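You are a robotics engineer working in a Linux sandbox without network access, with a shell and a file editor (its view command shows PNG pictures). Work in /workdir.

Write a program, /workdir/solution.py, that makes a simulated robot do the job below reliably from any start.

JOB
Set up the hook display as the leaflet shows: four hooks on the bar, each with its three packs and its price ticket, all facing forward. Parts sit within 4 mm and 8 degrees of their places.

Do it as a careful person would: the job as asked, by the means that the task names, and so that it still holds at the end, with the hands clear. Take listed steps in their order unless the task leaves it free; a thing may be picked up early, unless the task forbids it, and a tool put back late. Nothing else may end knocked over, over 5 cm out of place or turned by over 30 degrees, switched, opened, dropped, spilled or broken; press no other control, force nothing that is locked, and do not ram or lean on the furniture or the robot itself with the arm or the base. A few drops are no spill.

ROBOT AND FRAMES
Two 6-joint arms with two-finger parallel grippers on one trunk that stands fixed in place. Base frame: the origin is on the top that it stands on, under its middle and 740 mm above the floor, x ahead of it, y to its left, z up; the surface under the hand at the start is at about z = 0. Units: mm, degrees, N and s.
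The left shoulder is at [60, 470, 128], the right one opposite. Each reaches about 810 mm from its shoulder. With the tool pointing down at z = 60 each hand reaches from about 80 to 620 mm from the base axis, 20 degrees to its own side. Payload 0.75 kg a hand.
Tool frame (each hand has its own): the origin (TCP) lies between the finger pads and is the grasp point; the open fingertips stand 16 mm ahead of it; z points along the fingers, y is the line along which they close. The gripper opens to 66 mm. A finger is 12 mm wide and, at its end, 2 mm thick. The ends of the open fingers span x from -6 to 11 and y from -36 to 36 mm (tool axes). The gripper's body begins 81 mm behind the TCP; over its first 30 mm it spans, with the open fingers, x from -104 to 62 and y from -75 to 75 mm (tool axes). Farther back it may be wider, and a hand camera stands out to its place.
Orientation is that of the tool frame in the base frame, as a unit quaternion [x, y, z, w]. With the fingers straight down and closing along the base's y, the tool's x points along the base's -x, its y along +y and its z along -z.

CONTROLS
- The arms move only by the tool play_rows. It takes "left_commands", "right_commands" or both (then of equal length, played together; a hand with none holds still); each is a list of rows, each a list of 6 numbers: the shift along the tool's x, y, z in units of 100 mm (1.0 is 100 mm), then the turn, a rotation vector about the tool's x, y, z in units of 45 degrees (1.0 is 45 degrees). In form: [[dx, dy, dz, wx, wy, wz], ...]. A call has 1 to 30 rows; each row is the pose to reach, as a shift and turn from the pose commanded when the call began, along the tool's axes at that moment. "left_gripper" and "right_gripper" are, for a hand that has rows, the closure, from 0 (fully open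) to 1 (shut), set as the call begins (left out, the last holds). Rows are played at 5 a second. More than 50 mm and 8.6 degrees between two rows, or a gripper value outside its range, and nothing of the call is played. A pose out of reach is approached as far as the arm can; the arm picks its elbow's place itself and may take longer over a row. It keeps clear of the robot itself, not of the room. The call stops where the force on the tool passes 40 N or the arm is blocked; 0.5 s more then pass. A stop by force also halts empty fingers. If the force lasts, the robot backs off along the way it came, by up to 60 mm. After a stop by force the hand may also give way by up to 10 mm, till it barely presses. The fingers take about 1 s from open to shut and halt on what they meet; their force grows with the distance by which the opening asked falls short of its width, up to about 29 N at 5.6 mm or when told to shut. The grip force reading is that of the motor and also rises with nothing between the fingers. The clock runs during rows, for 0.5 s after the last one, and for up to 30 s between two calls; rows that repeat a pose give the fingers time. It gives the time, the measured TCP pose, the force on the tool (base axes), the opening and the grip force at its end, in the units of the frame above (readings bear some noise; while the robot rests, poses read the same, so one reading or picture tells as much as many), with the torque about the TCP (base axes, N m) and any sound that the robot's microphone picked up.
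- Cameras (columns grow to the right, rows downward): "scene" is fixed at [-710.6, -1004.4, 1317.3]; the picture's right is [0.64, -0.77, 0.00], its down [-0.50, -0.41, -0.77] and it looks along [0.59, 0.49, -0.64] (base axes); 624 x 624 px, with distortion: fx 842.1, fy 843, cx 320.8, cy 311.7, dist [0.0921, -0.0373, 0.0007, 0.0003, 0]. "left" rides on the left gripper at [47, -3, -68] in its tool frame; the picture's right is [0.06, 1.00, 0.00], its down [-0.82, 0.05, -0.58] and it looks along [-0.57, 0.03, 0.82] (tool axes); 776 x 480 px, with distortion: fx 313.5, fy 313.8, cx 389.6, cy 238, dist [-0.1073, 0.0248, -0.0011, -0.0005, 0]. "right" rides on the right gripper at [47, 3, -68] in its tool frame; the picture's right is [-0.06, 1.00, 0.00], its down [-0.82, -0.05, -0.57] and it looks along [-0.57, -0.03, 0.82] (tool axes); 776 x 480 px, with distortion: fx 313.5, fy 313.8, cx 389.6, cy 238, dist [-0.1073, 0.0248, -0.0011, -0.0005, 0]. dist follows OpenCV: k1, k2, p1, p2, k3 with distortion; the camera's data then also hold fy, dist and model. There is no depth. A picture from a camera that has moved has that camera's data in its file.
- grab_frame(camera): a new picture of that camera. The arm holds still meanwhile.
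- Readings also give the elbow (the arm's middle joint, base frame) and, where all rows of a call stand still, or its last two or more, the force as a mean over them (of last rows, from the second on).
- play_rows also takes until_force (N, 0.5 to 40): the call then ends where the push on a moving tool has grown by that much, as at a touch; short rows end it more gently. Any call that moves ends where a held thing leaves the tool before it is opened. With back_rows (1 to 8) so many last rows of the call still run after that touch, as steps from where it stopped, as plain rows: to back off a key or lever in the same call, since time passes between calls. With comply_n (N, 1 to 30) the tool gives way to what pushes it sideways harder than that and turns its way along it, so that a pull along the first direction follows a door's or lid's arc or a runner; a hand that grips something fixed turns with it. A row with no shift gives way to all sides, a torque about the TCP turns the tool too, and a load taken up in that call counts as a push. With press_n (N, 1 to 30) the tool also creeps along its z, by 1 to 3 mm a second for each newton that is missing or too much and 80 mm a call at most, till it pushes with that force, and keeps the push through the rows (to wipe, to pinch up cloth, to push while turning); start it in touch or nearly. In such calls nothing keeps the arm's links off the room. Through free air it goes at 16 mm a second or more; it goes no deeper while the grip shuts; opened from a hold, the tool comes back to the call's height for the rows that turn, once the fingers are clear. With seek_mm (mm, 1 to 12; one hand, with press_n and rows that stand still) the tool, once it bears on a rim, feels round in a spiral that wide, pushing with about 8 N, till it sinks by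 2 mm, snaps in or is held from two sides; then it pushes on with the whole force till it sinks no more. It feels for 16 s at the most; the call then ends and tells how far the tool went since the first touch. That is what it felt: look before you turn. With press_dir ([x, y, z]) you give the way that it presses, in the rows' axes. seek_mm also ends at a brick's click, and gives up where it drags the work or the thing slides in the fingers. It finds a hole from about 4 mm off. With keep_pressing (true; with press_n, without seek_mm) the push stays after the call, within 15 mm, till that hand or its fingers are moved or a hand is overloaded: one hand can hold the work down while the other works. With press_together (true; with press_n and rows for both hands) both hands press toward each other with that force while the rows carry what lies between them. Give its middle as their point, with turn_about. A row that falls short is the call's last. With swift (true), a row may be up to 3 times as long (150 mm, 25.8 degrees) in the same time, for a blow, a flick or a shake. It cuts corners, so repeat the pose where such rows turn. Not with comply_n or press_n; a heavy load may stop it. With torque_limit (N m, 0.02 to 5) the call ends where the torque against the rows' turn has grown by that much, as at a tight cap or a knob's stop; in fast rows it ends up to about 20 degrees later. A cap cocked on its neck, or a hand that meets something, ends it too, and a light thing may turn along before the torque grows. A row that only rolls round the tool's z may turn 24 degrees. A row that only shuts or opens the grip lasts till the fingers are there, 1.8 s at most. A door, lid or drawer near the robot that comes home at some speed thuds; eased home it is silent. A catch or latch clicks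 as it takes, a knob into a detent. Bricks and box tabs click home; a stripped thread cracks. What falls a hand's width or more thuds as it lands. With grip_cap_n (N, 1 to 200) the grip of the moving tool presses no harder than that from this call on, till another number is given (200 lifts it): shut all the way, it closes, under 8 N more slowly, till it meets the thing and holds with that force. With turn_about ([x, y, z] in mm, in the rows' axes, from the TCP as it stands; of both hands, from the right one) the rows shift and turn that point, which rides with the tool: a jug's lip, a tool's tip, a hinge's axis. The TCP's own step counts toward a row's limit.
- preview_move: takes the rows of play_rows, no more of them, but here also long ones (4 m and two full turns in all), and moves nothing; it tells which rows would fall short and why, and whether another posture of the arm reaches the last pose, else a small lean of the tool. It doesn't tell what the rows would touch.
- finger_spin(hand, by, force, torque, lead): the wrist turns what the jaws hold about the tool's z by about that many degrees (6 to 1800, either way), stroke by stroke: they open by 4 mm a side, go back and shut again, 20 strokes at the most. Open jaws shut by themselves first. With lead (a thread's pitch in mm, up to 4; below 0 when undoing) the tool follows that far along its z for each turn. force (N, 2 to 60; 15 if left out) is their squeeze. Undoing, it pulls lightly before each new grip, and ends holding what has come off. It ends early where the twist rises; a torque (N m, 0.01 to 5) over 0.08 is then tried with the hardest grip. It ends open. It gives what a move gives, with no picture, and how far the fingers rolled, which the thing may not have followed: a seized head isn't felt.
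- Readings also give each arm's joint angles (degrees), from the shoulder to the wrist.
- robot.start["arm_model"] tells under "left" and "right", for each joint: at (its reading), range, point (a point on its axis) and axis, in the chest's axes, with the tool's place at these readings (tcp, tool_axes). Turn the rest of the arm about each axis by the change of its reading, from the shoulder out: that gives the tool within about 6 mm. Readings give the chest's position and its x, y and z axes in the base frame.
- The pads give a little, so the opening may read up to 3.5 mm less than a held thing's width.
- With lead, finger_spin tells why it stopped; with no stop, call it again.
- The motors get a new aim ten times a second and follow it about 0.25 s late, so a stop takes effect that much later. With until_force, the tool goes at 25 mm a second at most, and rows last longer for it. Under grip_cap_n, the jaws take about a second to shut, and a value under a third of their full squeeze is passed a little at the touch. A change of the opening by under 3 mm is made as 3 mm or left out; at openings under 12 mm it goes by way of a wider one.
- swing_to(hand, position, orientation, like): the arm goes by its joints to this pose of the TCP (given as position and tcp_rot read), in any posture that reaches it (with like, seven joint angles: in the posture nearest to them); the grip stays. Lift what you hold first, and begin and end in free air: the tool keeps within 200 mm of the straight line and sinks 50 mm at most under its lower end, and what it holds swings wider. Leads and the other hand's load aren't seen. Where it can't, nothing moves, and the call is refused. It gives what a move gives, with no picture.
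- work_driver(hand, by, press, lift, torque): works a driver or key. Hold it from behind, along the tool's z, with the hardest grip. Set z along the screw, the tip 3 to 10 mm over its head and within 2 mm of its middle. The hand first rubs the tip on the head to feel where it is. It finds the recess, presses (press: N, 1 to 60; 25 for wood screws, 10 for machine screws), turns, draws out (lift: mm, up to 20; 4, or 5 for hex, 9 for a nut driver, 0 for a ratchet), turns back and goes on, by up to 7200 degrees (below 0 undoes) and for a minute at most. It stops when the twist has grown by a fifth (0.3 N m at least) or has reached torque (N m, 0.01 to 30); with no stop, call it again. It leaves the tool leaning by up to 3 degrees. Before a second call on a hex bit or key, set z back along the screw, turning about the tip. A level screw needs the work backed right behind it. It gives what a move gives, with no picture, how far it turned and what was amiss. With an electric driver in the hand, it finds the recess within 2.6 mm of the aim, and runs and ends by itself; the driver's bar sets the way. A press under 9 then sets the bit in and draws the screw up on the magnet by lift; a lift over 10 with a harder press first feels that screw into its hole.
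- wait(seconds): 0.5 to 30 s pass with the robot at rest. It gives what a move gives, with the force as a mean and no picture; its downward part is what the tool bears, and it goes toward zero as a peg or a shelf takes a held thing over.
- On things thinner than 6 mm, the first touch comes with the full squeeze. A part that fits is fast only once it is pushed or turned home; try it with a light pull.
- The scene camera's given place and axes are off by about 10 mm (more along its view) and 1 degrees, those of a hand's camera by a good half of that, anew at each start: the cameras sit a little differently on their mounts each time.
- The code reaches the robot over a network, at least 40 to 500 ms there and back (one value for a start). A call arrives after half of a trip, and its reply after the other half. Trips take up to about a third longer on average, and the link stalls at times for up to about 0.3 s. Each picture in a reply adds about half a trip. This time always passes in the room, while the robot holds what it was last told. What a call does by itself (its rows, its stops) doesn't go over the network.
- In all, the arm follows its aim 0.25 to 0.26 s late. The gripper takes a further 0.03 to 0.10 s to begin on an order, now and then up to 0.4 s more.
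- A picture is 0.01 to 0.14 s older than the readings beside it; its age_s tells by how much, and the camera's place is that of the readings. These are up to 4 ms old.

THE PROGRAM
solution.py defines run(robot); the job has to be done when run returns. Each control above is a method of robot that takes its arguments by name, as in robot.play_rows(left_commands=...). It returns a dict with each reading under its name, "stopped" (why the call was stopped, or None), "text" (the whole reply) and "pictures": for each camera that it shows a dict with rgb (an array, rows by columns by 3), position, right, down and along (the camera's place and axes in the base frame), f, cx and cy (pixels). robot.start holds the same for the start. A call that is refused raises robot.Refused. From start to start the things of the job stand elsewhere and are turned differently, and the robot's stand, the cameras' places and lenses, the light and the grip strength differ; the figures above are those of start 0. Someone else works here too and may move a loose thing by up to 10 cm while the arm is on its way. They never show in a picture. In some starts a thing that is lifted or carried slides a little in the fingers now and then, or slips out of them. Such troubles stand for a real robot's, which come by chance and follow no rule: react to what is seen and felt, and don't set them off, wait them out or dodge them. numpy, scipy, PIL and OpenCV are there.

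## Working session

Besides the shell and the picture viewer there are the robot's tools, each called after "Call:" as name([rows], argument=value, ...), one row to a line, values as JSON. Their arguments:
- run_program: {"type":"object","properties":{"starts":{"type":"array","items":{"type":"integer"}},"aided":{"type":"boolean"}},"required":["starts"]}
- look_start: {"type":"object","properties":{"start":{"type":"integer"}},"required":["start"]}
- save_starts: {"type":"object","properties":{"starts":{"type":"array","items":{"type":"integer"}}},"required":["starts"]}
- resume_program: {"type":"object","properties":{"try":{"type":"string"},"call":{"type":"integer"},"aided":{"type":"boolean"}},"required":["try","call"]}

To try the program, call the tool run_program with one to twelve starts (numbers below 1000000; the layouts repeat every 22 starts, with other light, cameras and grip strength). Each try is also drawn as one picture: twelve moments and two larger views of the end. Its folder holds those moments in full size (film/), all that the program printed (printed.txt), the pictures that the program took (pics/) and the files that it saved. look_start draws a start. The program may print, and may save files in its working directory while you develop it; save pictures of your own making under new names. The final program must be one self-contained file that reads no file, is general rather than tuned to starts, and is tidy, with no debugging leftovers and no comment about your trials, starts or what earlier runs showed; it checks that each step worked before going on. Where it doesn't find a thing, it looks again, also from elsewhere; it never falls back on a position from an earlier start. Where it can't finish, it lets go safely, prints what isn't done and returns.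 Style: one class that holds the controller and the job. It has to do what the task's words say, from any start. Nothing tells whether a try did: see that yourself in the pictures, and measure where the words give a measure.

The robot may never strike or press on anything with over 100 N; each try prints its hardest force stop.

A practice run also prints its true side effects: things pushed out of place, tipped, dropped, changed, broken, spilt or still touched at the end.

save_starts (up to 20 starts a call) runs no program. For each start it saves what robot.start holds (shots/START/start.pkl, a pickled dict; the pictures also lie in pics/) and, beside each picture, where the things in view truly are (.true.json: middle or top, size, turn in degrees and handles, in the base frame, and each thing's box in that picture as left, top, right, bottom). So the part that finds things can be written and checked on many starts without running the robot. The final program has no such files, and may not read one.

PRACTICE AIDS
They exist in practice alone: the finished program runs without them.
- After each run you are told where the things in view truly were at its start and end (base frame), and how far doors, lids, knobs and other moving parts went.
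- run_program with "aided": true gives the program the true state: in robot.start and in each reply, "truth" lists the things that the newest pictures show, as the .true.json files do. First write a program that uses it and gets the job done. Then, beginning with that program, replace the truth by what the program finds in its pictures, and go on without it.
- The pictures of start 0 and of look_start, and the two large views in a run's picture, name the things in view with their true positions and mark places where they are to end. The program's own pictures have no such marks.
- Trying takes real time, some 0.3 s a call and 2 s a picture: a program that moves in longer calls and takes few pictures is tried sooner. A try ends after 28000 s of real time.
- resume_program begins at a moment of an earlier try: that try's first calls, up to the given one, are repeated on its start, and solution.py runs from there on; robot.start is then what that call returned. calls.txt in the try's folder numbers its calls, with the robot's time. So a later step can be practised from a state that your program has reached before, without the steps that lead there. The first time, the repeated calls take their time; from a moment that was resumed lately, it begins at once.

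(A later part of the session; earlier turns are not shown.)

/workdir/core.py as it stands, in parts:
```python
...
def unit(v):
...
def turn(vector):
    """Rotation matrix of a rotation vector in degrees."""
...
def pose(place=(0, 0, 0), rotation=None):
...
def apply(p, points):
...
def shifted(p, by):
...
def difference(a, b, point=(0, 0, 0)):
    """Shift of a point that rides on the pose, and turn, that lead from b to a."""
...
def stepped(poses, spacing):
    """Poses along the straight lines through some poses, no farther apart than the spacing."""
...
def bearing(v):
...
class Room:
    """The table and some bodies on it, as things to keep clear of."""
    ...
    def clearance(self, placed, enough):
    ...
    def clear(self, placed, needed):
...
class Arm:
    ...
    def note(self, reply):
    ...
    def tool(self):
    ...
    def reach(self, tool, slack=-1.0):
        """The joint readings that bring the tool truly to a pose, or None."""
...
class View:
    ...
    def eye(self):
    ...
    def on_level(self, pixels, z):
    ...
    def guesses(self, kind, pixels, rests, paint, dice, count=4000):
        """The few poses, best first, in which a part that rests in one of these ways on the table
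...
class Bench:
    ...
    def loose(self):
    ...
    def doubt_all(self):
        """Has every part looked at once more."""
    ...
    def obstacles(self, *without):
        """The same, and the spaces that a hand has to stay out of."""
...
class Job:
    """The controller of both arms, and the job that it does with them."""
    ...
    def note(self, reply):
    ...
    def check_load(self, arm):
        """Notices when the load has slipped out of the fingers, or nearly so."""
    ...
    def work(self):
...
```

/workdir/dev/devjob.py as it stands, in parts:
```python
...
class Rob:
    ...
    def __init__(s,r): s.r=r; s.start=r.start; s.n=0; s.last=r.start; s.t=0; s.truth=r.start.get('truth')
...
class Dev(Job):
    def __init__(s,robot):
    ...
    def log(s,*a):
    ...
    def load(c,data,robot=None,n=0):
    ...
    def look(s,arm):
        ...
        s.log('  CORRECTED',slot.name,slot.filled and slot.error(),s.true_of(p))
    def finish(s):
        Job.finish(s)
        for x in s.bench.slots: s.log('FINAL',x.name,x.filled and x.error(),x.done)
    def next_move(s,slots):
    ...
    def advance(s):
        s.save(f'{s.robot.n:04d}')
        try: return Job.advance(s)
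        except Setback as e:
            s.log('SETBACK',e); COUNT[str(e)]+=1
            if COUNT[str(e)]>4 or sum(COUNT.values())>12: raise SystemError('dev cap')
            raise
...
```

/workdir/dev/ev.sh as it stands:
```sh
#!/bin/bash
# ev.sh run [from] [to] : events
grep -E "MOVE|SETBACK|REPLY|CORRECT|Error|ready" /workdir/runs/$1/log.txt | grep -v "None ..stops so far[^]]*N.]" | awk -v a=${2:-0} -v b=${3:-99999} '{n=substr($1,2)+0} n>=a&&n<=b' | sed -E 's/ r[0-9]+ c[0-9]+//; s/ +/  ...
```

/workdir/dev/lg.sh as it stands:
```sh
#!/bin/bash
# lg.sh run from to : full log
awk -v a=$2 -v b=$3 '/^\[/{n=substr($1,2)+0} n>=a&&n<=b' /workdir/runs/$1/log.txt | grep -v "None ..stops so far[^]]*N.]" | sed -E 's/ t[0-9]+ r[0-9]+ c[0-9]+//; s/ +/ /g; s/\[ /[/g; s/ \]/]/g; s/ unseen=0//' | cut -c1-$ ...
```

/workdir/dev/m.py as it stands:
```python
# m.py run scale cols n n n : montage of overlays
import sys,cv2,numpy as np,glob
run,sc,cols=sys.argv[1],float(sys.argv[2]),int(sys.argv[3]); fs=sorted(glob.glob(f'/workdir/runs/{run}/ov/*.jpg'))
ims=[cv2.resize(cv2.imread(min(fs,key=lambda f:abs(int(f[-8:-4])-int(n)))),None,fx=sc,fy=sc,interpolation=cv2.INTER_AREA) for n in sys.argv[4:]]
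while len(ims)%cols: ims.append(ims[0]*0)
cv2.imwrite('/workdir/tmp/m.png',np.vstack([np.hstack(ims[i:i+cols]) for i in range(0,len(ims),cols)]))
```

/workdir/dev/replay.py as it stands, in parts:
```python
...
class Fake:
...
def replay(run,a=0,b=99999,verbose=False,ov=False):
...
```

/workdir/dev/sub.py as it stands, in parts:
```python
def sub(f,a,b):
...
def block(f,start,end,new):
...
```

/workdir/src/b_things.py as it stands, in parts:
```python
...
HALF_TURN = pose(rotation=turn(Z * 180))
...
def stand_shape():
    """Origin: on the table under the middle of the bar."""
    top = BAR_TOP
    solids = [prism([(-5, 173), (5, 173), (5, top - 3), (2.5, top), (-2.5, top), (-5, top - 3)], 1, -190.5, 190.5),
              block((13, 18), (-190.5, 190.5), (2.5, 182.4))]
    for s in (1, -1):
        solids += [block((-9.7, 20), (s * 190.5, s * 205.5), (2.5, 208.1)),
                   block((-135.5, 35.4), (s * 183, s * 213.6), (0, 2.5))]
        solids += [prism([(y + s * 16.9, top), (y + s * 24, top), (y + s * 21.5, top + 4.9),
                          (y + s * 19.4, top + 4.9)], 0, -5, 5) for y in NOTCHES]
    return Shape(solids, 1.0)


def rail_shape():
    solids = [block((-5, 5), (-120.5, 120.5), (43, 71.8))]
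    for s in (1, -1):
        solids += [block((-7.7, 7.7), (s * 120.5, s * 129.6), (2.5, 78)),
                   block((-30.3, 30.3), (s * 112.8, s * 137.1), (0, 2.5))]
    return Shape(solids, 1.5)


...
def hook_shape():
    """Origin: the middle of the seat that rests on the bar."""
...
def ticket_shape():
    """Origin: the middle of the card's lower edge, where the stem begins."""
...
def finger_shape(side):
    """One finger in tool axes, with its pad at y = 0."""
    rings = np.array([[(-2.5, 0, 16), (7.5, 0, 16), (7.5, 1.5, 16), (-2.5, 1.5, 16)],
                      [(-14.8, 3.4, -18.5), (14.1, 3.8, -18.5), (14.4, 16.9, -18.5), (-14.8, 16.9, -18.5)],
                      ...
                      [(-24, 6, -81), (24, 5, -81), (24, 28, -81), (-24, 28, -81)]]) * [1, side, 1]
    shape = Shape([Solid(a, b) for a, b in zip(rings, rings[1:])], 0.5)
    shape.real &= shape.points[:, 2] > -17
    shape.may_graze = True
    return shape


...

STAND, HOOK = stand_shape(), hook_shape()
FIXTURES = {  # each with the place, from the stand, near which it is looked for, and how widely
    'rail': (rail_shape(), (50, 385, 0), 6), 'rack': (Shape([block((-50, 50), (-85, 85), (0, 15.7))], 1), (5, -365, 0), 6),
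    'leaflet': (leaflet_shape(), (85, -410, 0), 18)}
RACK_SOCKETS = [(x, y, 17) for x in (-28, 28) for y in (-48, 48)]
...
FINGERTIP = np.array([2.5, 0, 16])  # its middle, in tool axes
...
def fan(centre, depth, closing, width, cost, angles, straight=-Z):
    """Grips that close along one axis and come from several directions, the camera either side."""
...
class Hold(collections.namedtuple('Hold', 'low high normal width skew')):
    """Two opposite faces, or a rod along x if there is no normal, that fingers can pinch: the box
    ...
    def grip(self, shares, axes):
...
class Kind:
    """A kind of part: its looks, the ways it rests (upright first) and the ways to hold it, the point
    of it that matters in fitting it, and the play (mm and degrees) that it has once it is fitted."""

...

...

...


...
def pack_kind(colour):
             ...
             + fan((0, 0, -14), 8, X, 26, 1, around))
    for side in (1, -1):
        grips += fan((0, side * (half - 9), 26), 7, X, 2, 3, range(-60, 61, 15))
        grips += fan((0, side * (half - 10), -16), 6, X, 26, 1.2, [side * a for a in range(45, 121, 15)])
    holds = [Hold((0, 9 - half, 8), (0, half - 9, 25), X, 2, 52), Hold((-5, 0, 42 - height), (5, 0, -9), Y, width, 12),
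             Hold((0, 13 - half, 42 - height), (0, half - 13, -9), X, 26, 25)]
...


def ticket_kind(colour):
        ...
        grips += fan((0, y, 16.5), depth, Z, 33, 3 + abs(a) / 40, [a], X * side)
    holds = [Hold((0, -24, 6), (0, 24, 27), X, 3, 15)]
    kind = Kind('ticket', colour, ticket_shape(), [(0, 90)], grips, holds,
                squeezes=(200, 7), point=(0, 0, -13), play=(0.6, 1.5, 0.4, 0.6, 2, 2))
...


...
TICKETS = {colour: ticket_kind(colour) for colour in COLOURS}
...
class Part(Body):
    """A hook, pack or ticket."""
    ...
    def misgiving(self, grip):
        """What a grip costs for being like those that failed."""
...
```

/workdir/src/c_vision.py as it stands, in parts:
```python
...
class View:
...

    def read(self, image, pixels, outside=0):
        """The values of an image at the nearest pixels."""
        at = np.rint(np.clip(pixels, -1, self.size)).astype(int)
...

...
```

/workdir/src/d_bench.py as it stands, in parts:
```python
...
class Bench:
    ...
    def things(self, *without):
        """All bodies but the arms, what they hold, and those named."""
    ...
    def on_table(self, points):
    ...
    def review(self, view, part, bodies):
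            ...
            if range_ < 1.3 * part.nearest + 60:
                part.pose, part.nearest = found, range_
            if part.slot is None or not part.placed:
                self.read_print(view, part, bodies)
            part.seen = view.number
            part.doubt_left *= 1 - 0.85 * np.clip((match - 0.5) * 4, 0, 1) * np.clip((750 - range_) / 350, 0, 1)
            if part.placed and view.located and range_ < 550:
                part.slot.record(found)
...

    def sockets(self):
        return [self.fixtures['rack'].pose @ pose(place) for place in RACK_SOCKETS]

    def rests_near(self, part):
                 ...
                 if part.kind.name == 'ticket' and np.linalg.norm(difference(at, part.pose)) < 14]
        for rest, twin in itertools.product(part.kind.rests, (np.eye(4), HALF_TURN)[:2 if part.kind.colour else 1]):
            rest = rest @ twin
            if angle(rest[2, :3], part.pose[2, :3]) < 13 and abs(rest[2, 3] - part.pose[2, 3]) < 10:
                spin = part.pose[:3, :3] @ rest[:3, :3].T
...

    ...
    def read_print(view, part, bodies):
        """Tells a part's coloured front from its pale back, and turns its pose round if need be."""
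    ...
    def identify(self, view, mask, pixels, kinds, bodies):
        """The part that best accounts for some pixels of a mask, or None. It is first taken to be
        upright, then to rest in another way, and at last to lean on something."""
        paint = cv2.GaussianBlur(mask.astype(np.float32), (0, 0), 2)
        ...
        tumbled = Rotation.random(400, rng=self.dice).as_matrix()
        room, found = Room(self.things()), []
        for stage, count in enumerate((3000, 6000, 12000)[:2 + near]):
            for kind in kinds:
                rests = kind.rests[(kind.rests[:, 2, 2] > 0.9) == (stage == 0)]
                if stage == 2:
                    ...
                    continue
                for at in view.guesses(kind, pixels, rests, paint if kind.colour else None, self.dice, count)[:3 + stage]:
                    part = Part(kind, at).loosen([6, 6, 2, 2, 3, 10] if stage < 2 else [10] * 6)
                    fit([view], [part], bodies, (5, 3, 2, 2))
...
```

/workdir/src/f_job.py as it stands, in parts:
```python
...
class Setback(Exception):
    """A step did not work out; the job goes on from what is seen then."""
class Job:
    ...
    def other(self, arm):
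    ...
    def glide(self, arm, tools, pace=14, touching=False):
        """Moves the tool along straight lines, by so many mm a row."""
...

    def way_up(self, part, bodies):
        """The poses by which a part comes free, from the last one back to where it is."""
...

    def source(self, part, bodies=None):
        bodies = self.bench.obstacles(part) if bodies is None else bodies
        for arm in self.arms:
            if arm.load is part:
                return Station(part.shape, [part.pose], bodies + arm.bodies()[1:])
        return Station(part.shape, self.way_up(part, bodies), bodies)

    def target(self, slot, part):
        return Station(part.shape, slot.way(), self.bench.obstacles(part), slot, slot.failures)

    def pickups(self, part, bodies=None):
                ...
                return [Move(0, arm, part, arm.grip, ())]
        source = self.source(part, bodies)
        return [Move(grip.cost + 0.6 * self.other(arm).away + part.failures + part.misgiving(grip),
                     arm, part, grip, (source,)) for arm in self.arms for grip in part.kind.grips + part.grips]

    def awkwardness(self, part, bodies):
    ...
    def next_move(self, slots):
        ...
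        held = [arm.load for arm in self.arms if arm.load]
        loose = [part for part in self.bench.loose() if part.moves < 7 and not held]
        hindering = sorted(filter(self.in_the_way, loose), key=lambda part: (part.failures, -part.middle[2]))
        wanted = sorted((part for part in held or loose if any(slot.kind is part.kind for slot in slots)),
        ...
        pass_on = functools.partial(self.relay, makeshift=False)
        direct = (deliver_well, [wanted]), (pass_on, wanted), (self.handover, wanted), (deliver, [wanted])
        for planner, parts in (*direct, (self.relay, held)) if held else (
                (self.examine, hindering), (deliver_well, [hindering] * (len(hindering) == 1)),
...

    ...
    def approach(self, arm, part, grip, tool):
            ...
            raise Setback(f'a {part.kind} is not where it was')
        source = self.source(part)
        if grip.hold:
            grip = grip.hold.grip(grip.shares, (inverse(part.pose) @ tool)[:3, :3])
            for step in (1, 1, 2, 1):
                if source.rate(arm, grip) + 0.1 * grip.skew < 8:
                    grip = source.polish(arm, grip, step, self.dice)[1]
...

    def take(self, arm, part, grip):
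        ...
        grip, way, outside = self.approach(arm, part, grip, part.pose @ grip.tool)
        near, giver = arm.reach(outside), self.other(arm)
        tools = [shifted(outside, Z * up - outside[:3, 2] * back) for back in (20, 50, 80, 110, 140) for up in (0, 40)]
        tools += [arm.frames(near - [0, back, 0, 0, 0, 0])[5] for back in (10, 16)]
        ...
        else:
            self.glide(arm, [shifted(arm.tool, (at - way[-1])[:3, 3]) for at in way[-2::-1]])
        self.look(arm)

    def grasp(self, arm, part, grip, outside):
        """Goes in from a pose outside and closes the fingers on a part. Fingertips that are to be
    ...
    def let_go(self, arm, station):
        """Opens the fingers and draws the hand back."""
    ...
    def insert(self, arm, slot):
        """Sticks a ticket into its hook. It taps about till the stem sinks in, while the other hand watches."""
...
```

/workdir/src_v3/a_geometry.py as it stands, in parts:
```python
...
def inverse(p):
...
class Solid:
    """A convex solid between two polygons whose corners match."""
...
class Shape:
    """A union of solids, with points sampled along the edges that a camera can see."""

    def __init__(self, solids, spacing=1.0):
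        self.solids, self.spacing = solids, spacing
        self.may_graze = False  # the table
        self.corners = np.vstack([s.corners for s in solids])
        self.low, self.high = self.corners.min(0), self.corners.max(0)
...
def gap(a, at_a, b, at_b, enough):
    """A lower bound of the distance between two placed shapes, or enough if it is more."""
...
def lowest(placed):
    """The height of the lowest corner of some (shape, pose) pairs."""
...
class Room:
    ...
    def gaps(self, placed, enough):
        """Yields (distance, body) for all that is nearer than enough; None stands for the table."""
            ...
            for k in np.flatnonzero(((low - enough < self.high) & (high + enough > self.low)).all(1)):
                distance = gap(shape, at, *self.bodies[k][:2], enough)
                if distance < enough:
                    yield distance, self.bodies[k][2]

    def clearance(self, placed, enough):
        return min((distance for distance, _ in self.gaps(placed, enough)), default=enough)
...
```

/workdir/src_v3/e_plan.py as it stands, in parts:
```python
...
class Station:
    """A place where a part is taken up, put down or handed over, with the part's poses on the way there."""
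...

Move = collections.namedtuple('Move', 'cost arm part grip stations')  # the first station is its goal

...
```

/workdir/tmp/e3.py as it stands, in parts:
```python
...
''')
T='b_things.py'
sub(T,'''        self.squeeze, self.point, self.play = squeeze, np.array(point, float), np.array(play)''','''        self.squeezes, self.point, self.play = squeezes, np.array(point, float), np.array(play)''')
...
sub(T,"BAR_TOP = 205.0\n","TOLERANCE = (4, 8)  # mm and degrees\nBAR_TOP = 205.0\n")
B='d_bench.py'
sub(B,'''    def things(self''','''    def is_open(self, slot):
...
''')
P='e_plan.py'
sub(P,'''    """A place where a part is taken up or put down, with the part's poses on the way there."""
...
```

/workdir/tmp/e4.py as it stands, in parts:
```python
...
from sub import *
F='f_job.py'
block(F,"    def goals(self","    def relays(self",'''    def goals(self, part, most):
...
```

Call:
resume_program(try="026_start3", call=120)

```text
start 3: the program ran to its end; ended at 350 s after 19 calls; force stops 0; side effects: hd hook is still touched; picture: runs/030_start3/film.png
truly, at the start (base frame, mm): display hook middle [379.0, 354.0, 23.0], turned -91.0 degrees; green price ticket middle [412.0, -428.0, 27.0], turned -90.0 degrees; scourer pack middle [306.0, -495.0, 52.0], turned 29.0 degrees; scourer pack middle [190.0, 389.0, 52.0], turned -71.0 degrees; scourer pack middle [253.0, -213.0, 52.0], turned -99.0 degrees; display hook middle [627.0, 407.0, 23.0], turned 156.0 degrees; blue price ticket middle [412.0, -332.0, 27.0], turned -90.0 degrees; rim block pack middle [639.0, 96.0, 62.0], turned -24.0 degrees; rim block pack middle [298.0, -110.0, 62.0], turned 27.0 degrees; rim block pack middle [574.0, 294.0, 62.0], turned -131.0 degrees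; display hook middle [423.0, 166.0, 23.0], turned -116.0 degrees; red price ticket middle [468.0, -428.0, 27.0], turned -90.0 degrees; lint sheet pack middle [357.0, -91.0, 67.0], turned -80.0 degrees; lint sheet pack middle [196.0, 528.0, 67.0], turned -141.0 degrees; lint sheet pack middle [254.0, 453.0, 67.0], turned -10.0 degrees; display hook middle [291.0, 68.0, 23.0], turned 176.0 degrees
truly, at the end (base frame, mm): display hook middle [379.0, 354.0, 23.0], turned -91.0 degrees; green price ticket middle [412.0, -428.0, 27.0], turned -90.0 degrees; scourer pack middle [306.0, -495.0, 52.0], turned 29.0 degrees; scourer pack middle [190.0, 389.0, 52.0], turned -71.0 degrees; scourer pack middle [253.0, -213.0, 52.0], turned -99.0 degrees; display hook middle [627.0, 407.0, 23.0], turned 156.0 degrees; blue price ticket middle [412.0, -332.0, 27.0], turned -90.0 degrees; rim block pack middle [156.0, 183.0, 62.0], turned -61.0 degrees; rim block pack middle [107.0, -95.0, 62.0], turned -139.0 degrees; rim block pack middle [574.0, 294.0, 62.0], turned -131.0 degrees; display hook middle [490.0, 154.0, 31.0], turned -103.0 degrees; red price ticket middle [468.0, -428.0, 27.0], turned -90.0 degrees; lint sheet pack middle [205.0, -95.0, 67.0], turned -84.0 degrees; lint sheet pack middle [196.0, 528.0, 67.0], turned -141.0 degrees; lint sheet pack middle [254.0, 453.0, 67.0], turned -10.0 degrees; display hook middle [105.0, -246.0, 16.0], turned -127.0 degrees
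11 [ -0.5 177.8  28. ] [-1.5, -0.8, 1.3] [0.03, 0.01, -0.01] [-20.5  68.3  33.9 -42.   88.1  89. ] [-0.3 -0.1  0.   0.  -0.1  0. ] [2.2 0.  7.1]
12 [  3.5 175.3  26.2] [1.7, -1.8, -1.4] [0.05, -0.01, -0.04] [-20.3  68.2  34.3 -42.   86.8  88. ] [-0.1  0.  -0.3 -0.3  0.3  0.1] [ 4.1 -2.7 20. ]
13 [  9.9 175.8  28. ] [1.3, -0.5, -1.2] [-0.03, 0.04, -0.15] [-19.7  68.1  34.1 -42.3  86.1  87.3] [-0.4  0.1 -0.  -0.2 -0.  -0.1] [ 5.5 -2.5 20. ]
14 [  9.7 172.9  23.7] [5.4, -2.7, 0.1] [0.08, -0.07, -0.12] [-19.7  68.1  35.2 -42.7  84.9  87. ] [ 0.1 -0.  -0.9 -0.   0.2 -0.7] [ 6.4 -0.7 21.2]
15 [  9.6 171.9  25. ] [-10.5, 2.8, -5.1] [-0.05, -0.3, -0.1] [-19.7  68.1  35.2 -42.7  84.9  86. ] [ 0.5 -0.1 -0.7 -0.3 -0.8 -0.5] [16.8  2.8 34.5]
16 [  9.5 169.5  25.6] [-5.2, 0.7, -2.3] [-0.04, 0.04, -0.4] [-19.9  67.9  35.3 -42.7  84.6  85.5] [ 1.1 -0.1 -0.5 -0.5 -1.5 -0.8] [21.8  7.2 34.2]
17 [  9.6 168.1  26.6] [-12.7, 3.6, -4.6] [-0.05, -0.13, -0.37] [-19.8  67.3  36.3 -42.7  83.8  84.8] [ 1.5  0.2 -1.1 -0.7 -1.8 -0.8] [26.5  9.8 33.9]
the left arm is not where it was sent
18 [  9.5 166.8  27.1] [-28.5, 8.1, -1.7] [0.02, -0.29, -0.37] [-19.8  67.1  36.8 -42.8  83.5  84.1] [ 2.   0.2 -1.1 -0.8 -2.5 -0.8] [ 4.4 -0.2 17.7]
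t: 349.4
left_position: [541.0, 153.4, 27.9]
left_tcp_rot: [0.692, 0.624, -0.336, 0.14]
left_contact_force: [-28.5, 8.1, -1.7]
left_wrist_torque: [0.02, -0.29, -0.37]
left_gripper_width: 15.6
left_gri
```

```bash
cd /workdir && cp -r src src_v4 && cat > tmp/e1.py <<'E'
import sys; sys.path.insert(0,'dev')
from sub import *
block('f_job.py','    def way_up(self, part, bodies):','    def target(self, slot, part):','''    def source(self, part, bodies=None):
        bodies = self.bench.obstacles(part) if bodies is None else bodies
        for arm in self.arms:
            if arm.load is part:
                return Station(part.shape, [part.pose], bodies + arm.bodies()[1:])
        return Station(part.shape, way_up(part, bodies) or way_up(part, self.bench.fixed), bodies)

''')
sub('e_plan.py','''Move = collections.namedtuple(''','''def way_up(part, bodies):
    """The poses by which a part comes free of some bodies, from the last one back to where it is;
    None if it is caught."""
    if part.slot:
        way = part.slot.way()
        return [shifted(part.pose, (at - way[-1])[:3, 3]) for at in way]
    room = Room(bodies)
    needed = min(room.clearance([(part.shape, part.pose)], 5) - 1.5, 3)
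    sideways = [turn(Z * (bearing(part.pose[:3, 0]) + a)) @ X * far
                for far in (40, 80, 130) for a in (0, 180, 45, -45, 90, -90, 135, -135)]
    for steps in [[Z * 25]] + [[step + Z * 25, step + Z * 9, (unit(step) + Z) * 9] for step in sideways]:
        way = [shifted(part.pose, step) for step in steps] + [part.pose]
        if all(room.clear([(part.shape, at)], needed + 0.5 * min(at[2, 3] - part.pose[2, 3], 6))
               for at in stepped(way, 8)[:-1]):
            return way
    return None


Move = collections.namedtuple(''')
sub('f_job.py','''        source = self.source(part, bodies)
        return [Move(grip.cost + 0.6 * self.other(arm).away + part.failures + part.misgiving(grip),
                     arm, part, grip, (source,)) for arm in self.arms for grip in part.kind.grips + part.grips]
''','''        source = self.source(part, bodies)
        return [Move(grip.cost + 0.6 * self.other(arm).away + part.failures + part.misgiving(grip), arm, part, grip,
                     (source,)) for arm in self.arms for grip in part.kind.grips + part.grips if source.way]
''')
sub('f_job.py','''        loose = [part for part in self.bench.loose() if part.moves < 7 and not held]
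''','''        loose = [part for part in self.bench.loose() if not held and part.moves < 7 and way_up(part, self.bench.fixed)]
''')
sub('f_job.py','''        source = self.source(part)
        if grip.hold:
''','''        source = self.source(part)
        if source.way is None:
            raise Setback(f'a {part.kind} is caught')
        if grip.hold:
''')
sub('f_job.py','''        else:
            self.glide(arm, [shifted(arm.tool, (at - way[-1])[:3, 3]) for at in way[-2::-1]])
        self.look(arm)
''','''        else:
            self.lift(arm, way, slot)
        self.look(arm)

    def lift(self, arm, way, slot):
        """Draws the load free along its way up. One that does not come along is left where it was."""
        part, tools = arm.load, [shifted(arm.tool, (at - way[-1])[:3, 3]) for at in way[::-1]]
        try:
            self.glide(arm, tools[1:])
            if np.linalg.norm(difference(tools[-1], arm.tool)) > 15:
                raise Setback(f'a {part.kind} is held fast')
        except Setback:
            if arm.load:
                self.glide(arm, tools[:1], touching=True)
                self.let_go(arm, Station(part.shape, way[-1:], self.bench.obstacles(), slot))
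                part.moves += 1
            raise
''')
sub('f_job.py','''        near, giver = arm.reach(outside), self.other(arm)
''','''        near, giver, slot = arm.reach(outside), self.other(arm), part.slot
''')
sub('f_job.py','''        direct = (deliver_well, [wanted]), (pass_on, wanted), (self.handover, wanted), (deliver, [wanted])
''','''        steady = [part for part in wanted if part.kind.name != 'ticket']
        direct = (deliver_well, [wanted]), (pass_on, steady), (self.handover, wanted), (deliver, [wanted])
''')
sub('b_things.py','''    holds = [Hold((0, -24, 6), (0, 24, 27), X, 3, 15)]
    kind = Kind('ticket', colour, ticket_shape(), [(0, 90)], grips, holds,''','''    for side in (1, -1):
        grips += fan((0, side * 21, 13), 6, X, 3, 2.5, range(side * 90, side * 226, side * 15))
    holds = [Hold((0, -24, 6), (0, 24, 27), X, 3, 15)]
    kind = Kind('ticket', colour, ticket_shape(), [(0, 90), (0, 0), (90, 0), (180, 0)], grips, holds,''')
E
python tmp/e1.py && dev/build.sh && cat > tmp/t1.py <<'E'
import sys; sys.path.insert(0,'dev')
from devjob import *
k=TICKETS['red']
print(len(k.grips),[(apply(g.tool,FINGERTIP).round().tolist(),g.tool[:3,2].round(1).tolist()) for g in k.grips if 2.4<g.cost and g.width<6][::4])
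E
python tmp/t1.py; python dev/replay.py 026_start11 768 803 -v 2>&1 | cut -c1-150 | head -30
```

```text
162 [([0.0, 15.0, 13.0], [0.0, -1.0, -0.0]), ([0.0, 16.0, 16.0], [0.0, -0.9, 0.5]), ([0.0, 18.0, 18.0], [0.0, -0.5, 0.9]), ([0.0, 21.0, 19.0], [0.0, -0.0, 1.0]), ([0.0, 24.0, 18.0], [0.0, 0.5, 0.9]), ([0.0, -15.0, 13.0], [0.0, 1.0, -0.0]), ([0.0, -16.0, 16.0], [0.0, 0.9, 0.5]), ([0.0, -18.0, 18.0], [0.0, 0.5, 0.9]), ([0.0, -21.0, 19.0], [0.0, 0.0, 1.0]), ([0.0, -24.0, 18.0], [0.0, -0.5, 0.9])]
[768 t0 r1 c2] look right 1.1s loc=1 [ 0.   0.1  0.2 -0.1  0.   0. ] unseen=48
[770 t0 r2 c3] look right 0.7s loc=1 [-1.3 -1.4  0.1  0.2 -0.2  0.2] unseen=27
     + red ticket [ 469.3 -527.3   17.7] rest=3 yaw=-3
[772 t0 r2 c3] look right 0.3s loc=1 [ 0.8  0.3 -0.9 -0.   0.1 -0.1] unseen=26
[775 t0 r3 c3] look right 0.4s loc=1 [-0.3  0.2  0.6  0.   0.  -0. ] unseen=20
[778 t0 r3 c4] look left 0.6s loc=1 [ 0.2  0.3  0.1  0.1 -0.   0. ] unseen=14
[781 t0 r4 c4] look right 0.2s loc=1 [ 0.2  0.4 -0.  -0.1  0.1 -0. ] unseen=28
[784 t0 r4 c5] look left 0.2s loc=1 [ 0.5 -0.9 -0.1  0.1  0.  -0.1] unseen=28
[786 t0 r4 c5] look left 0.2s loc=1 [-0.6  0.1  0.3 -0.1  0.1  0.1] unseen=28
[789 t0 r5 c5] look right 0.3s loc=1 [-0.3 -0.3  0.2  0.1  0.   0.1] unseen=28
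[791 t0 r5 c6] look right 0.2s loc=1 [-0.6 -0.6 -0.2  0.1  0.1  0. ] unseen=28
[794 t0 r5 c6] look left 0.2s loc=1 [ 0.2  0.7  0.5  0.1 -0.   0. ] unseen=28
[797 t0 r6 c6] look right 0.4s loc=1 [ 0.1 -0.4  0.1  0.1  0.   0.1] unseen=28
[799 t0 r6 c7] look right 0.2s loc=1 [-0.1 -1.   0.8  0.   0.   0. ] unseen=28
[803 t0 r6 c7] look left 0.2s loc=1 [-0.5  0.7  0.2  0.1  0.1  0.1] unseen=28
026_start11 looks 14 done after 6 cpu 6 missing []
   green ticket [ 420.  -431.8   23.1] rest 1 front 44.3 near 471 doubt 0.00 | green price ticket [ 5.4 -0.2 -3.9] 0 0
   red ticket [ 467.2 -524.6   22.9] rest 3 front 3.2 near 412 doubt 0.00 | red price ticket [ 1.6 -1.  -0.1] -180 180
   [('rail', array([ 50.7, 385.1]), -0.0, array([0.7, 1. ])), ('rack', array([   5.5, -365.9]), -0.0, array([0.9, 1.2])), ('leaflet', array([  99.7, -
```

```bash
cd /workdir && cat > tmp/e2.py <<'E'
import sys; sys.path.insert(0,'dev')
from sub import *
sub('d_bench.py','''        for rest, twin in itertools.product(part.kind.rests, (np.eye(4), HALF_TURN)[:2 if part.kind.colour else 1]):
            rest = rest @ twin
''','''        if found:
            return found
        for rest, twin in itertools.product(part.kind.rests, (np.eye(4), HALF_TURN)[:2 if part.kind.colour else 1]):
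            rest = self.floor(part.middle) @ rest @ twin
''')
sub('d_bench.py','''    def sockets(self):
''','''    def floor(self, point):
        """The shift from the table up to what lies under a point."""
        rack = self.fixtures['rack']
        return pose(RACK.high * Z * (abs(apply(inverse(rack.pose), point)) < RACK.high)[:2].all())

    def sockets(self):
''')
sub('d_bench.py','''        room, found = Room(self.things()), []
''','''        room, floor, found = Room(self.things()), self.floor(view.on_level(pixels.mean(0), RACK.high[2])), []
''')
sub('d_bench.py','''                for at in view.guesses(kind, pixels, rests, paint if kind.colour else None, self.dice, count)[:3 + stage]:
''','''                guesses = view.guesses(kind, pixels, floor @ rests, paint if kind.colour else None, self.dice, count)
                for at in guesses[:3 + stage]:
''')
sub('b_things.py','''STAND, HOOK = stand_shape(), hook_shape()
''','''STAND, HOOK = stand_shape(), hook_shape()
RACK = Shape([block((-50, 50), (-85, 85), (0, 15.7))], 1, may_graze=True)
''')
sub('b_things.py',''''rack': (Shape([block((-50, 50), (-85, 85), (0, 15.7))], 1), (5, -365, 0), 6),
    'leaflet\'''',''''rack': (RACK, (5, -365, 0), 6),
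    'leaflet\'''')
sub('b_things.py','''    shape = Shape([Solid(a, b) for a, b in zip(rings, rings[1:])], 0.5)
    shape.real &= shape.points[:, 2] > -17
    shape.may_graze = True
''','''    shape = Shape([Solid(a, b) for a, b in zip(rings, rings[1:])], 0.5, may_graze=True)
    shape.real &= shape.points[:, 2] > -17
''')
sub('a_geometry.py','''    def __init__(self, solids, spacing=1.0):
        self.solids, self.spacing = solids, spacing
        self.may_graze = False  # the table
''','''    def __init__(self, solids, spacing=1.0, may_graze=False):
        self.solids, self.spacing = solids, spacing
        self.may_graze = may_graze  # the table, or another such shape
''')
sub('a_geometry.py','''                distance = gap(shape, at, *self.bodies[k][:2], enough)
                if distance < enough:
''','''                distance = gap(shape, at, *self.bodies[k][:2], enough)
                if shape.may_graze and self.bodies[k][0].may_graze:
                    distance = max(distance, 4 * distance + 6)
                if distance < enough:
''')
sub('/workdir/dev/devjob.py','''    def finish(s):
''','''    drops={}
    def follow(s,arm,path,touching=False):
        k=arm.load and arm.load.kind.name
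        if k and len(path)>9 and s.drops.get(k,0)>0 and not s.other(arm).load and CHAOS.random()<s.odds and getattr(s,'going',0):
            n=CHAOS.integers(2,len(path)); s.drops[k]-=1; Job.follow(s,arm,path[:n],True)
            s.log('INJECTED DROP MOVE',arm.load.kind,arm.load.middle-s.bench.origin)
            for g in (0,1): s.note(s.robot.play_rows(**{arm.name+'_commands':[[0]*6]*2,arm.name+'_gripper':g}))
            s.check_load(arm); path=path[n:]
        Job.follow(s,arm,path,touching)
    def go(s,arm,goal):
        s.going=1
        try: Job.go(s,arm,goal)
        finally: s.going=0
    def finish(s):
''')
sub('/workdir/dev/devjob.py','G={}; ','CHAOS=np.random.default_rng(1); G={}; ')
sub('/workdir/dev/devjob.py',"COUNT[str(e)]+=1\n","COUNT[str(e)]+='slipped' not in str(e)\n")
E
python tmp/e2.py && dev/build.sh && python dev/replay.py 026_start11 768 803 2>&1 | cut -c1-150 | head; for r in runs/02[0-6]*; do grep -B3 -E "left the tool|slipped out" $r/log.txt 2>/dev/null | grep -E "took|REPLY|SETBACK" | cut -c1-70 | sed "s|^|${r#runs/} |" ; done | head -60
```

```text
026_start11 looks 14 done after 6 cpu 5 missing []
   red ticket [ 467.2 -524.6   22.9] rest 3 front 3.2 near 412 doubt 0.00 | red price ticket [ 1.6 -1.  -0.1] -180 180
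   [('rail', array([ 50.7, 385.1]), -0.0, array([0.7, 1. ])), ('rack', array([   5.5, -365.9]), -0.0, array([0.9, 1.2])), ('leaflet', array([  99.7, -
024_start11 [274 t563] REPLY None ['stops so far: 2, the hardest at 43 N']
024_start11 [275 t563 r740 c116]   took hook w 29.6
024_start11 [276 t566] REPLY stopped in row 6 (right hand): the held thing left th
024_start11 [276 t566 r744 c116] SETBACK a hook slipped out of the right hand
024_start11 [314 t649 r836 c134]   took hook w 16.0
024_start11 [315 t655] REPLY None ['stops so far: 2, the hardest at 43 N']
024_start11 [316 t657] REPLY stopped in row 6 (right hand): the held thing left th
024_start11 [316 t657 r846 c134] SETBACK a hook slipped out of the right hand
024_start11 [349 t722 r913 c141]   took hook w 3.6
024_start11 [350 t728] REPLY None ['stops so far: 2, the hardest at 43 N']
024_start11 [351 t730] REPLY stopped in row 6 (left hand): the held thing left the
024_start11 [351 t730 r921 c142] SETBACK a hook slipped out of the left hand
024_start11 [1231 t3480 r4386 c1110]   took blue pack w 44.5
024_start11 [1232 t3490] REPLY None ['stops so far: 2, the hardest at 43 N']
024_start11 [1233 t3491] REPLY None ['stops so far: 2, the hardest at 43 N']
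024_start11 [1233 t3491 r4402 c1110] SETBACK a blue pack slipped out of the left h
024_start11 [1241 t3524] REPLY None ['stops so far: 2, the hardest at 43 N']
024_start11 [1243 t3534] REPLY stopped in row 13 (left hand): the held thing left 
024_start11 [1243 t3534 r4493 c1135] SETBACK the left arm stopped: stopped in row 
024_start3 [358 t1077 r1373 c409]   took hook w 30.3
024_start3 [359 t1082] REPLY stopped in row 1 (left hand): the held thing left th
024_start3 [359 t1082 r1376 c409] SETBACK a hook slipped out of the left hand
026_start1 [77 t263 r530 c108]   took blue pack w 44.9
026_start1 [78 t267] REPLY stopped in row 7 (right hand): the held thing left the
026_start1 [80 t271 r538 c108] SETBACK a blue pack slipped out of the right hand
026_start1 [112 t340 r625 c121]   took yellow pack w 47.3
026_start1 [115 t355] REPLY stopped in row 9 (left hand): the held thing left the
026_start1 [117 t359 r648 c121] SETBACK a yellow pack slipped out of the left han
026_start1 [177 t480 r805 c139]   took hook w 29.9
026_start1 [178 t482] REPLY stopped in row 1 (left hand): the held thing left the
026_start1 [180 t486 r811 c139] SETBACK a hook slipped out of the left hand
026_start1 [199 t531 r871 c155]   took hook w 29.7
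026_start1 [200 t537] REPLY stopped in row 20 (left hand): the held thing left th
026_start1 [202 t541 r884 c155] SETBACK a hook slipped out of the left hand
026_start11 [292 t668 r1125 c181]   took red pack w 42.7
026_start11 [293 t671] REPLY stopped in row 6 (right hand): the held thing left th
026_start11 [295 t675 r1132 c181] SETBACK a red pack slipped out of the right hand
026_start11 [550 t1147 r1717 c236]   took blue pack w 44.5
026_start11 [551 t1150] REPLY stopped in row 6 (right hand): the held thing left t
026_start11 [553 t1155 r1724 c236] SETBACK a blue pack slipped out of the right ha
026_start11 [763 t1566 r2241 c284]   took red ticket w 1.9
026_start11 [764 t1570] REPLY stopped in row 8 (right hand): the held thing left t
026_start11 [766 t1574 r2248 c285] SETBACK a red ticket slipped out of the right h
026_start19 [146 t374 r743 c163]   took hook w 29.8
026_start19 [148 t394] REPLY stopped in row 16 (left hand): the held thing left th
026_start19 [150 t397 r788 c174] SETBACK a hook slipped out of the left hand
026_start4 [333 t759 r1257 c203]   took blue pack w 44.6
026_start4 [334 t763] REPLY stopped in row 9 (right hand): the held thing left th
026_start4 [336 t767 r1264 c203] SETBACK a blue pack slipped out of the right han
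```

```bash
cd /workdir && ls runs/026_start11/st | grep -v look | tail -12 | tr '\n' ' '; cat > dev/res.sh <<'E'
#!/bin/bash
# res.sh run state n 'extra code' : writes a resuming solution.py
cat > /workdir/solution.py <<F
import sys; sys.path.insert(0,'/workdir/dev')
from devjob import *
import devjob
def run(robot):
    j=Dev.load('/workdir/runs/$1/st/$2.pkl',robot,$3); core.print=lambda *a: j.log(*a) if str(a[0]).startswith('Setback') else print(str(a[0])[:100])
    $4
    try: j.work(); j.bench.doubt_all(); j.work(); j.finish()
    except Exception as e:
        j.log(traceback.format_exc()); print('crash',e)
F
E
chmod +x dev/res.sh; dev/res.sh 026_start11 0766 766 "j.drops={'ticket':4}; j.odds=.5"
```

```text
0692.pkl 0703.pkl 0728.pkl 0740.pkl 0749.pkl 0763.pkl 0766.pkl 0815.pkl 0829.pkl 0847.pkl 0857.pkl 0873.pkl 
```

Call:
resume_program(try="026_start11", call=766, aided=true)

```text
start 11: the program ran to its end; ended at 1921 s after 173 calls; force stops 0; side effects: none; picture: runs/031_start11/film.png
truly, at the start (base frame, mm): display hook middle [311.0, 441.0, 23.0], turned -171.0 degrees; green price ticket middle [412.0, -428.0, 27.0], turned -90.0 degrees; scourer pack middle [178.0, -397.0, 52.0], turned -92.0 degrees; scourer pack middle [169.0, 214.0, 52.0], turned -12.0 degrees; scourer pack middle [214.0, -57.0, 52.0], turned -155.0 degrees; display hook middle [477.0, 571.0, 23.0], turned 121.0 degrees; blue price ticket middle [412.0, -332.0, 27.0], turned -90.0 degrees; rim block pack middle [321.0, -6.0, 62.0], turned -123.0 degrees; rim block pack middle [308.0, -361.0, 62.0], turned -28.0 degrees; rim block pack middle [278.0, 334.0, 62.0], turned -48.0 degrees; display hook middle [578.0, 144.0, 23.0], turned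 -50.0 degrees; red price ticket middle [468.0, -428.0, 27.0], turned -90.0 degrees; lint sheet pack middle [331.0, -515.0, 67.0], turned -173.0 degrees; lint sheet pack middle [206.0, 153.0, 67.0], turned -173.0 degrees; lint sheet pack middle [631.0, 467.0, 67.0], turned 170.0 degrees; display hook middle [544.0, -10.0, 23.0], turned -57.0 degrees
truly, at the end (base frame, mm): display hook middle [384.0, 30.0, 196.0], turned -90.0 degrees; green price ticket middle [287.0, -227.0, 4.0], turned -8.0 degrees; scourer pack middle [354.0, 120.0, 147.0], turned -90.0 degrees; scourer pack middle [382.0, 120.0, 147.0], turned -92.0 degrees; scourer pack middle [409.0, 120.0, 147.0], turned -90.0 degrees; display hook middle [384.0, -61.0, 196.0], turned -90.0 degrees; blue price ticket middle [433.0, 30.0, 232.0], turned -91.0 degrees; rim block pack middle [352.0, 30.0, 137.0], turned -90.0 degrees; rim block pack middle [381.0, 30.0, 137.0], turned -90.0 degrees; rim block pack middle [411.0, 29.0, 137.0], turned -90.0 degrees; display hook middle [384.0, -149.0, 196.0], turned -90.0 degrees; red price ticket middle [348.0, 45.0, 2.0], turned 64.0 degrees; lint sheet pack middle [354.0, -61.0, 132.0], turned -90.0 degrees; lint sheet pack middle [410.0, -61.0, 132.0], turned -90.0 degrees; lint sheet pack middle [383.0, -61.0, 132.0], turned -90.0 degrees; display hook middle [384.0, 120.0, 196.0], turned -90.0 degrees
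crash dev cap
```

```bash
cd /workdir; W=150 dev/ev.sh 031_start11
```

```text
[772 t1586] MOVE right blue ticket [414 -336 26] -> blue ticket cost 4.3 a [0. 0.6 -0.8] c [-1. -0. -0.] plan 0.2s
[809 t1638] MOVE right green ticket [415 -433 26] -> [211 -30 267] HANDOVER cost 1.7 a [0. 0.3 -0.9] c [1. 0. 0.] plan 1.6s
[834 t1684] MOVE left green ticket [210 -33 278] -> green ticket cost 0.0 a [0. -0.8 -0.7] c [1. 0. 0.] plan 0.0s
[836 t1692] INJECTED DROP MOVE green ticket [-34 134 305]
[837 t1694] REPLY None ['heard: thud, thud']
[840 t1699] SETBACK a green ticket slipped out of the left hand
[844 t1707] MOVE right red ticket [466 -524 22] -> [201 -25 229] HANDOVER cost 5.0 a [0. -0.3 1. ] c [1. 0. 0.] plan 0.9s
[857 t1738] INJECTED DROP MOVE red ticket [-199 -23 238 ]
[858 t1740] REPLY None ['heard: thud']
[861 t1746] SETBACK a red ticket slipped out of the right hand
[870 t1769] MOVE right green ticket [111 -36 23 ] -> [181 -10 192] HANDOVER cost 5.7 a [0. 0.5 0.9] c [1. 0. 0.] plan 1.9s
[883 t1797] INJECTED DROP MOVE green ticket [-365 10 220]
[884 t1800] REPLY None ['heard: thud']
[887 t1805] SETBACK a green ticket slipped out of the right hand
[897 t1822] MOVE left red ticket [317 -9.7 22] -> red ticket cost 4.1 a [0. -0.8 -0.6] c [-1. -0. -0.] plan 0.5s
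[909 t1845] SETBACK a red ticket does not show clearly
[909 t1845] MOVE right red ticket [327 9.7 0.8] -> [178 -22 240] HANDOVER cost 6.6 a [0.9 0.5 0. ] c [0. 0. 1.] plan 1.3s
[925 t1884] INJECTED DROP MOVE red ticket [-271 9.9 221]
[926 t1886] REPLY None ['heard: thud']
[929 t1896] SETBACK a red ticket slipped out of the right hand
[939 t1921] NO MOVE for ['green ticket', 'red ticket'] missing []
[939 t1921] NO MOVE for ['green ticket', 'red ticket'] missing []
 if COUNT['nomove']>1: raise SystemError('dev cap')
SystemError: dev cap
```

```bash
cd /workdir && W=130 dev/lg.sh 031_start11 887 939 | grep -v Setback; python dev/m.py 031_start11 0.55 3 900 905 909 918 924 937
```

```text
[887] SETBACK a green ticket slipped out of the right hand
[889] look right 0.2s loc=1 [-0.3 -0.2 0.1 0.1 0. 0.1] unseen=48
[891] look right 0.3s loc=1 [-0.3 -0.4 -0. 0. 0.1 -0.] unseen=28
[893] look right 1.0s loc=1 [0.3 -0.3 0.1 0.1 0.1 -0.] unseen=22
 + green ticket [288.7 -226.6 -1.5] rest=0 yaw=149
[895] look right 0.4s loc=1 [0.1 -0.3 0.2 0. 0. -0.] unseen=19
[897] look right 0.4s loc=1 [0.2 -0.1 0.2 -0. 0.1 0.] unseen=28
[897] MOVE left red ticket [317.9 -9.7 22.4] -> red ticket cost 4.1 approach [0. -0.8 -0.6] closing [-1. -0. -0.] plan 0.5s
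[902] look left 0.3s loc=0 unseen=28
[905] look left 0.4s loc=1 [-0.7 -0. -0.1 -0. 0.1 -0.] unseen=28
[907] look left 0.4s loc=1 [-0. -0.2 -0.2 0. 0. -0.] unseen=28
[909] look left 0.4s loc=1 [-0. -0.2 0. 0. -0. 0.] unseen=28
[909] SETBACK a red ticket does not show clearly
[909] MOVE right red ticket [327. 9.7 0.8] -> [178. -22.3 240.2] HANDOVER cost 6.6 approach [0.9 0.5 0.] closing [0. 0. 1.] plan 1
[915] look right 0.3s loc=1 [-0.2 -0. -0.4 0.1 0. 0.] unseen=28
[918] look right 0.2s loc=1 [0. 0.1 0. 0. 0. -0.] unseen=28
[919] settle(1.6) [0.4 -0.1 0.6 0.1 -0.1 0.1] -> [0.4 -0.1 0.6 0.1 -0.1 0.1] in 0
[923] look right 0.3s loc=1 [-0.3 0.1 0. 0. 0. 0.] unseen=28 inhand=[1. 0.4 -0.1 -0.2 -0.7 -0.2] w=33.5
[923] took red ticket w 33.5
[925] INJECTED DROP MOVE red ticket [-271.6 9.9 221.6]
[926 t1886] REPLY None ['heard: thud']
[929] SETBACK a red ticket slipped out of the right hand
[932] look left 1.0s loc=1 [0. 0.1 -0.1 -0.1 0.1 0.1] unseen=49
[934] look left 0.6s loc=1 [0. 0.1 0.7 0.1 0.1 -0.1] unseen=30
 + red ticket [351.1 39. -1.6] rest=0 yaw=135
[937] look right 0.4s loc=1 [0. 0.1 -0.1 0. 0. 0.] unseen=24
[939] look right 0.5s loc=1 [-0.6 0.4 0.3 -0. -0.1 -0.] unseen=28
[939] NO MOVE for ['green ticket', 'red ticket'] missing []
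[939] NO MOVE for ['green ticket', 'red ticket'] missing []
[939] Traceback (most recent call last):
 File "solution.py", line 7, in run
 try: j.work(); j.bench.doubt_all(); j.work(); j.finish()
 ~~~~~~^^
 File "/workdir/core.py", line 2591, in work
 if self.knocks > 3 or not self.advance():
 ~~~~~~~~~~~~^^
 File "/workdir/dev/devjob.py", line 150, in advance
 try: return Job.advance(s)
 ~~~~~~~~~~~^^^
 File "/workdir/core.py", line 2570, in advance
 move = self.next_move(slots)
 File "/workdir/dev/devjob.py", line 133, in next_move
 if COUNT['nomove']>1: raise SystemError('dev cap')
 ^^^^^^^^^^^^^^^^^^^^^^^^^^^^
SystemError: dev cap
```

View /workdir/tmp/m.png

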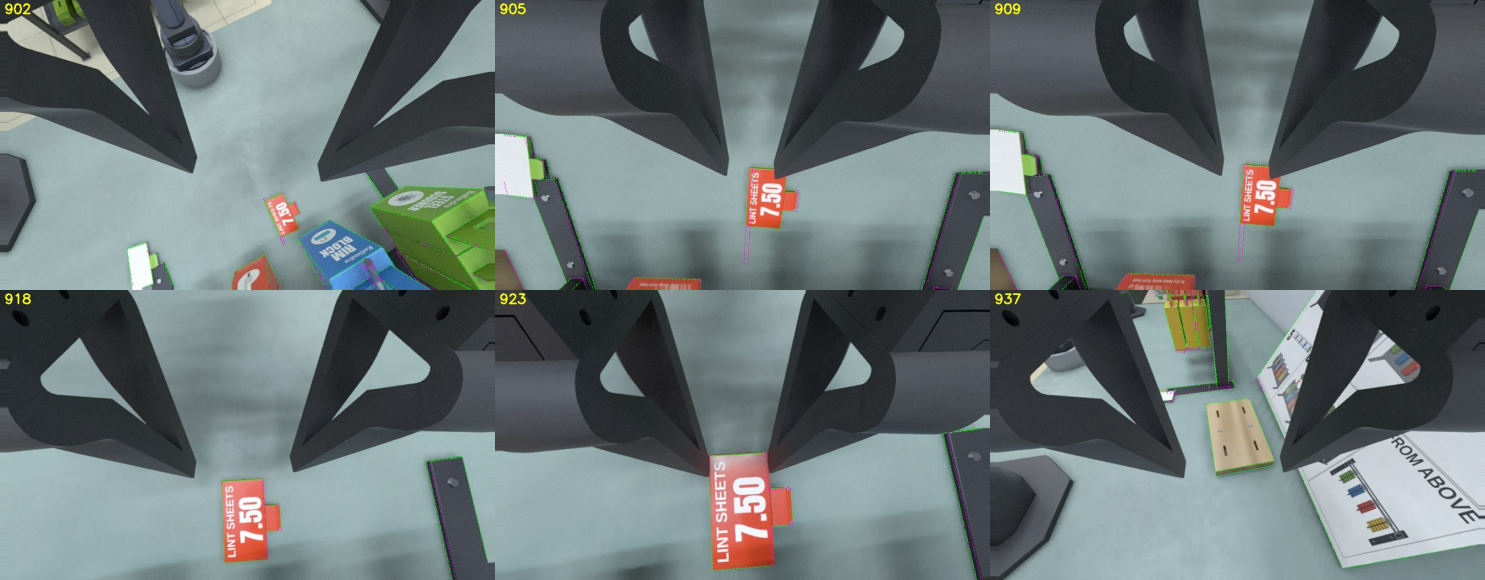

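```bash
cd /workdir && cat > tmp/e3.py <<'E'
import sys; sys.path.insert(0,'dev')
from sub import *
sub('d_bench.py','''rests = kind.rests[(kind.rests[:, 2, 2] > 0.9) == (stage == 0)]''','''rests = kind.rests[(kind.rests[:, 2, :3] @ kind.rests[0, 2, :3] > 0.9) == (stage == 0)]''')
sub('d_bench.py','''It is first taken to be
        upright, then to rest in another way, and at last to lean on something."""''','''It is first taken to rest
        in its usual way, then in another, and at last to lean on something."""''')
sub('b_things.py','the ways it rests (upright first)','the ways it rests (the usual first)')
sub('a_geometry.py','''                distance = gap(shape, at, *self.bodies[k][:2], enough)
                if shape.may_graze and self.bodies[k][0].may_graze:
                    distance = max(distance, 4 * distance + 6)
''','''                grazing = shape.may_graze and self.bodies[k][0].may_graze and low[2] < 22
                distance = gap(shape, shifted(at, Z * 6) if grazing else at, *self.bodies[k][:2], enough)
''')
sub('a_geometry.py','# the table, or another such shape','# the table, or the top of another such shape where that is low')
sub('b_things.py','    return Shape(solids, 1.0)\n','    return Shape(solids, 1.0, may_graze=True)\n')
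sub('b_things.py','    return Shape(solids, 1.5)\n','    return Shape(solids, 1.5, may_graze=True)\n')
sub('c_vision.py','''    def read(self, image, pixels, outside=0):
''','''    def surfaced(self, body):
        """The pose of a body, moved along the line of sight if it would else be sunk in the table."""
        away = body.middle - self.eye
        return shifted(body.pose, away / min(away[2], -30) * max(-lowest([(body.shape, body.pose)]), 0))

    def read(self, image, pixels, outside=0):
''')
sub('d_bench.py','''                part.pose, part.nearest = found, range_
''','''                part.pose, part.nearest = found, range_
                part.pose = view.surfaced(part) if part.kind.name == 'ticket' else found
''')
sub('d_bench.py','''        self.read_print(view, part, bodies)
        self.parts.append(part)
''','''        self.read_print(view, part, bodies)
        part.pose = view.surfaced(part)
        self.parts.append(part)
''')
E
python tmp/e3.py && dev/build.sh; cat > dev/mc.py <<'E'
# mc.py kind n : can the planner get a dropped part at random places?
from devjob import *
import replay
from plot import plot
s=Dev.load('runs/026_start11/st/0766.pkl'); s.robot=replay.Fake(); B=s.bench; rng=np.random.default_rng(int(sys.argv[1]))
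k=TICKETS['red']; room=Room(B.things()); n=0
while n<30:
    c=B.origin+np.r_[rng.normal((-20,-340),(90,110)),0]
    at=B.floor(c)@pose(c,turn(Z*rng.uniform(0,360)))@k.rests[rng.choice([0,0,0,2,3])]@(HALF_TURN if rng.random()<.5 else np.eye(4))
    if any(b for d,b in room.gaps([(k.shape,shifted(at,Z*3))],0)) or not B.on_table(c): continue
    n+=1; p=Part(k,at); p.doubt_left=0; B.parts.append(p); t=time.process_time()
    m=Job.next_move(s,[B.steps[4][2]]); B.parts.remove(p)
    if not(m and m.part is p and (m.stations[0].slot or m.stations[0].taking)) or time.process_time()-t>20: print(p.middle-B.origin,'long axis %.0f'%bearing(at[:3,1]),at[2,:3].round(),m and (m.arm.name,str(m.part.kind),round(m.cost,1),bool(m.stations[0].taking)),'%.0fs'%(time.process_time()-t),flush=True)
E
timeout 550 dev/par.sh dev/mc.py 1 2
```

```text
[  69.  -648.1    1.5] long axis -9 [-1.  0.  0.] None 4s
[ -73.  -249.4   31. ] long axis 38 [0. 1. 0.] ('right', 'red ticket', np.float64(4.0), False) 2s
[  40.2 -205.9   23. ] long axis -74 [ 0. -0. -1.] ('right', 'red ticket', np.float64(4.9), False) 16s
[ -30.3 -239.     1.5] long axis -44 [1. 0. 0.] None 3s
[ -61.8 -238.3   31. ] long axis 144 [0. 1. 0.] ('right', 'red ticket', np.float64(5.9), False) 4s
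[ -20.5 -235.5    1.5] long axis 123 [1. 0. 0.] None 4s
[ -85.3 -364.     1.5] long axis -88 [1. 0. 0.] None 5s
[ -35.4 -277.3   31. ] long axis 175 [0. 1. 0.] ('right', 'red ticket', np.float64(8.4), False) 14s
```

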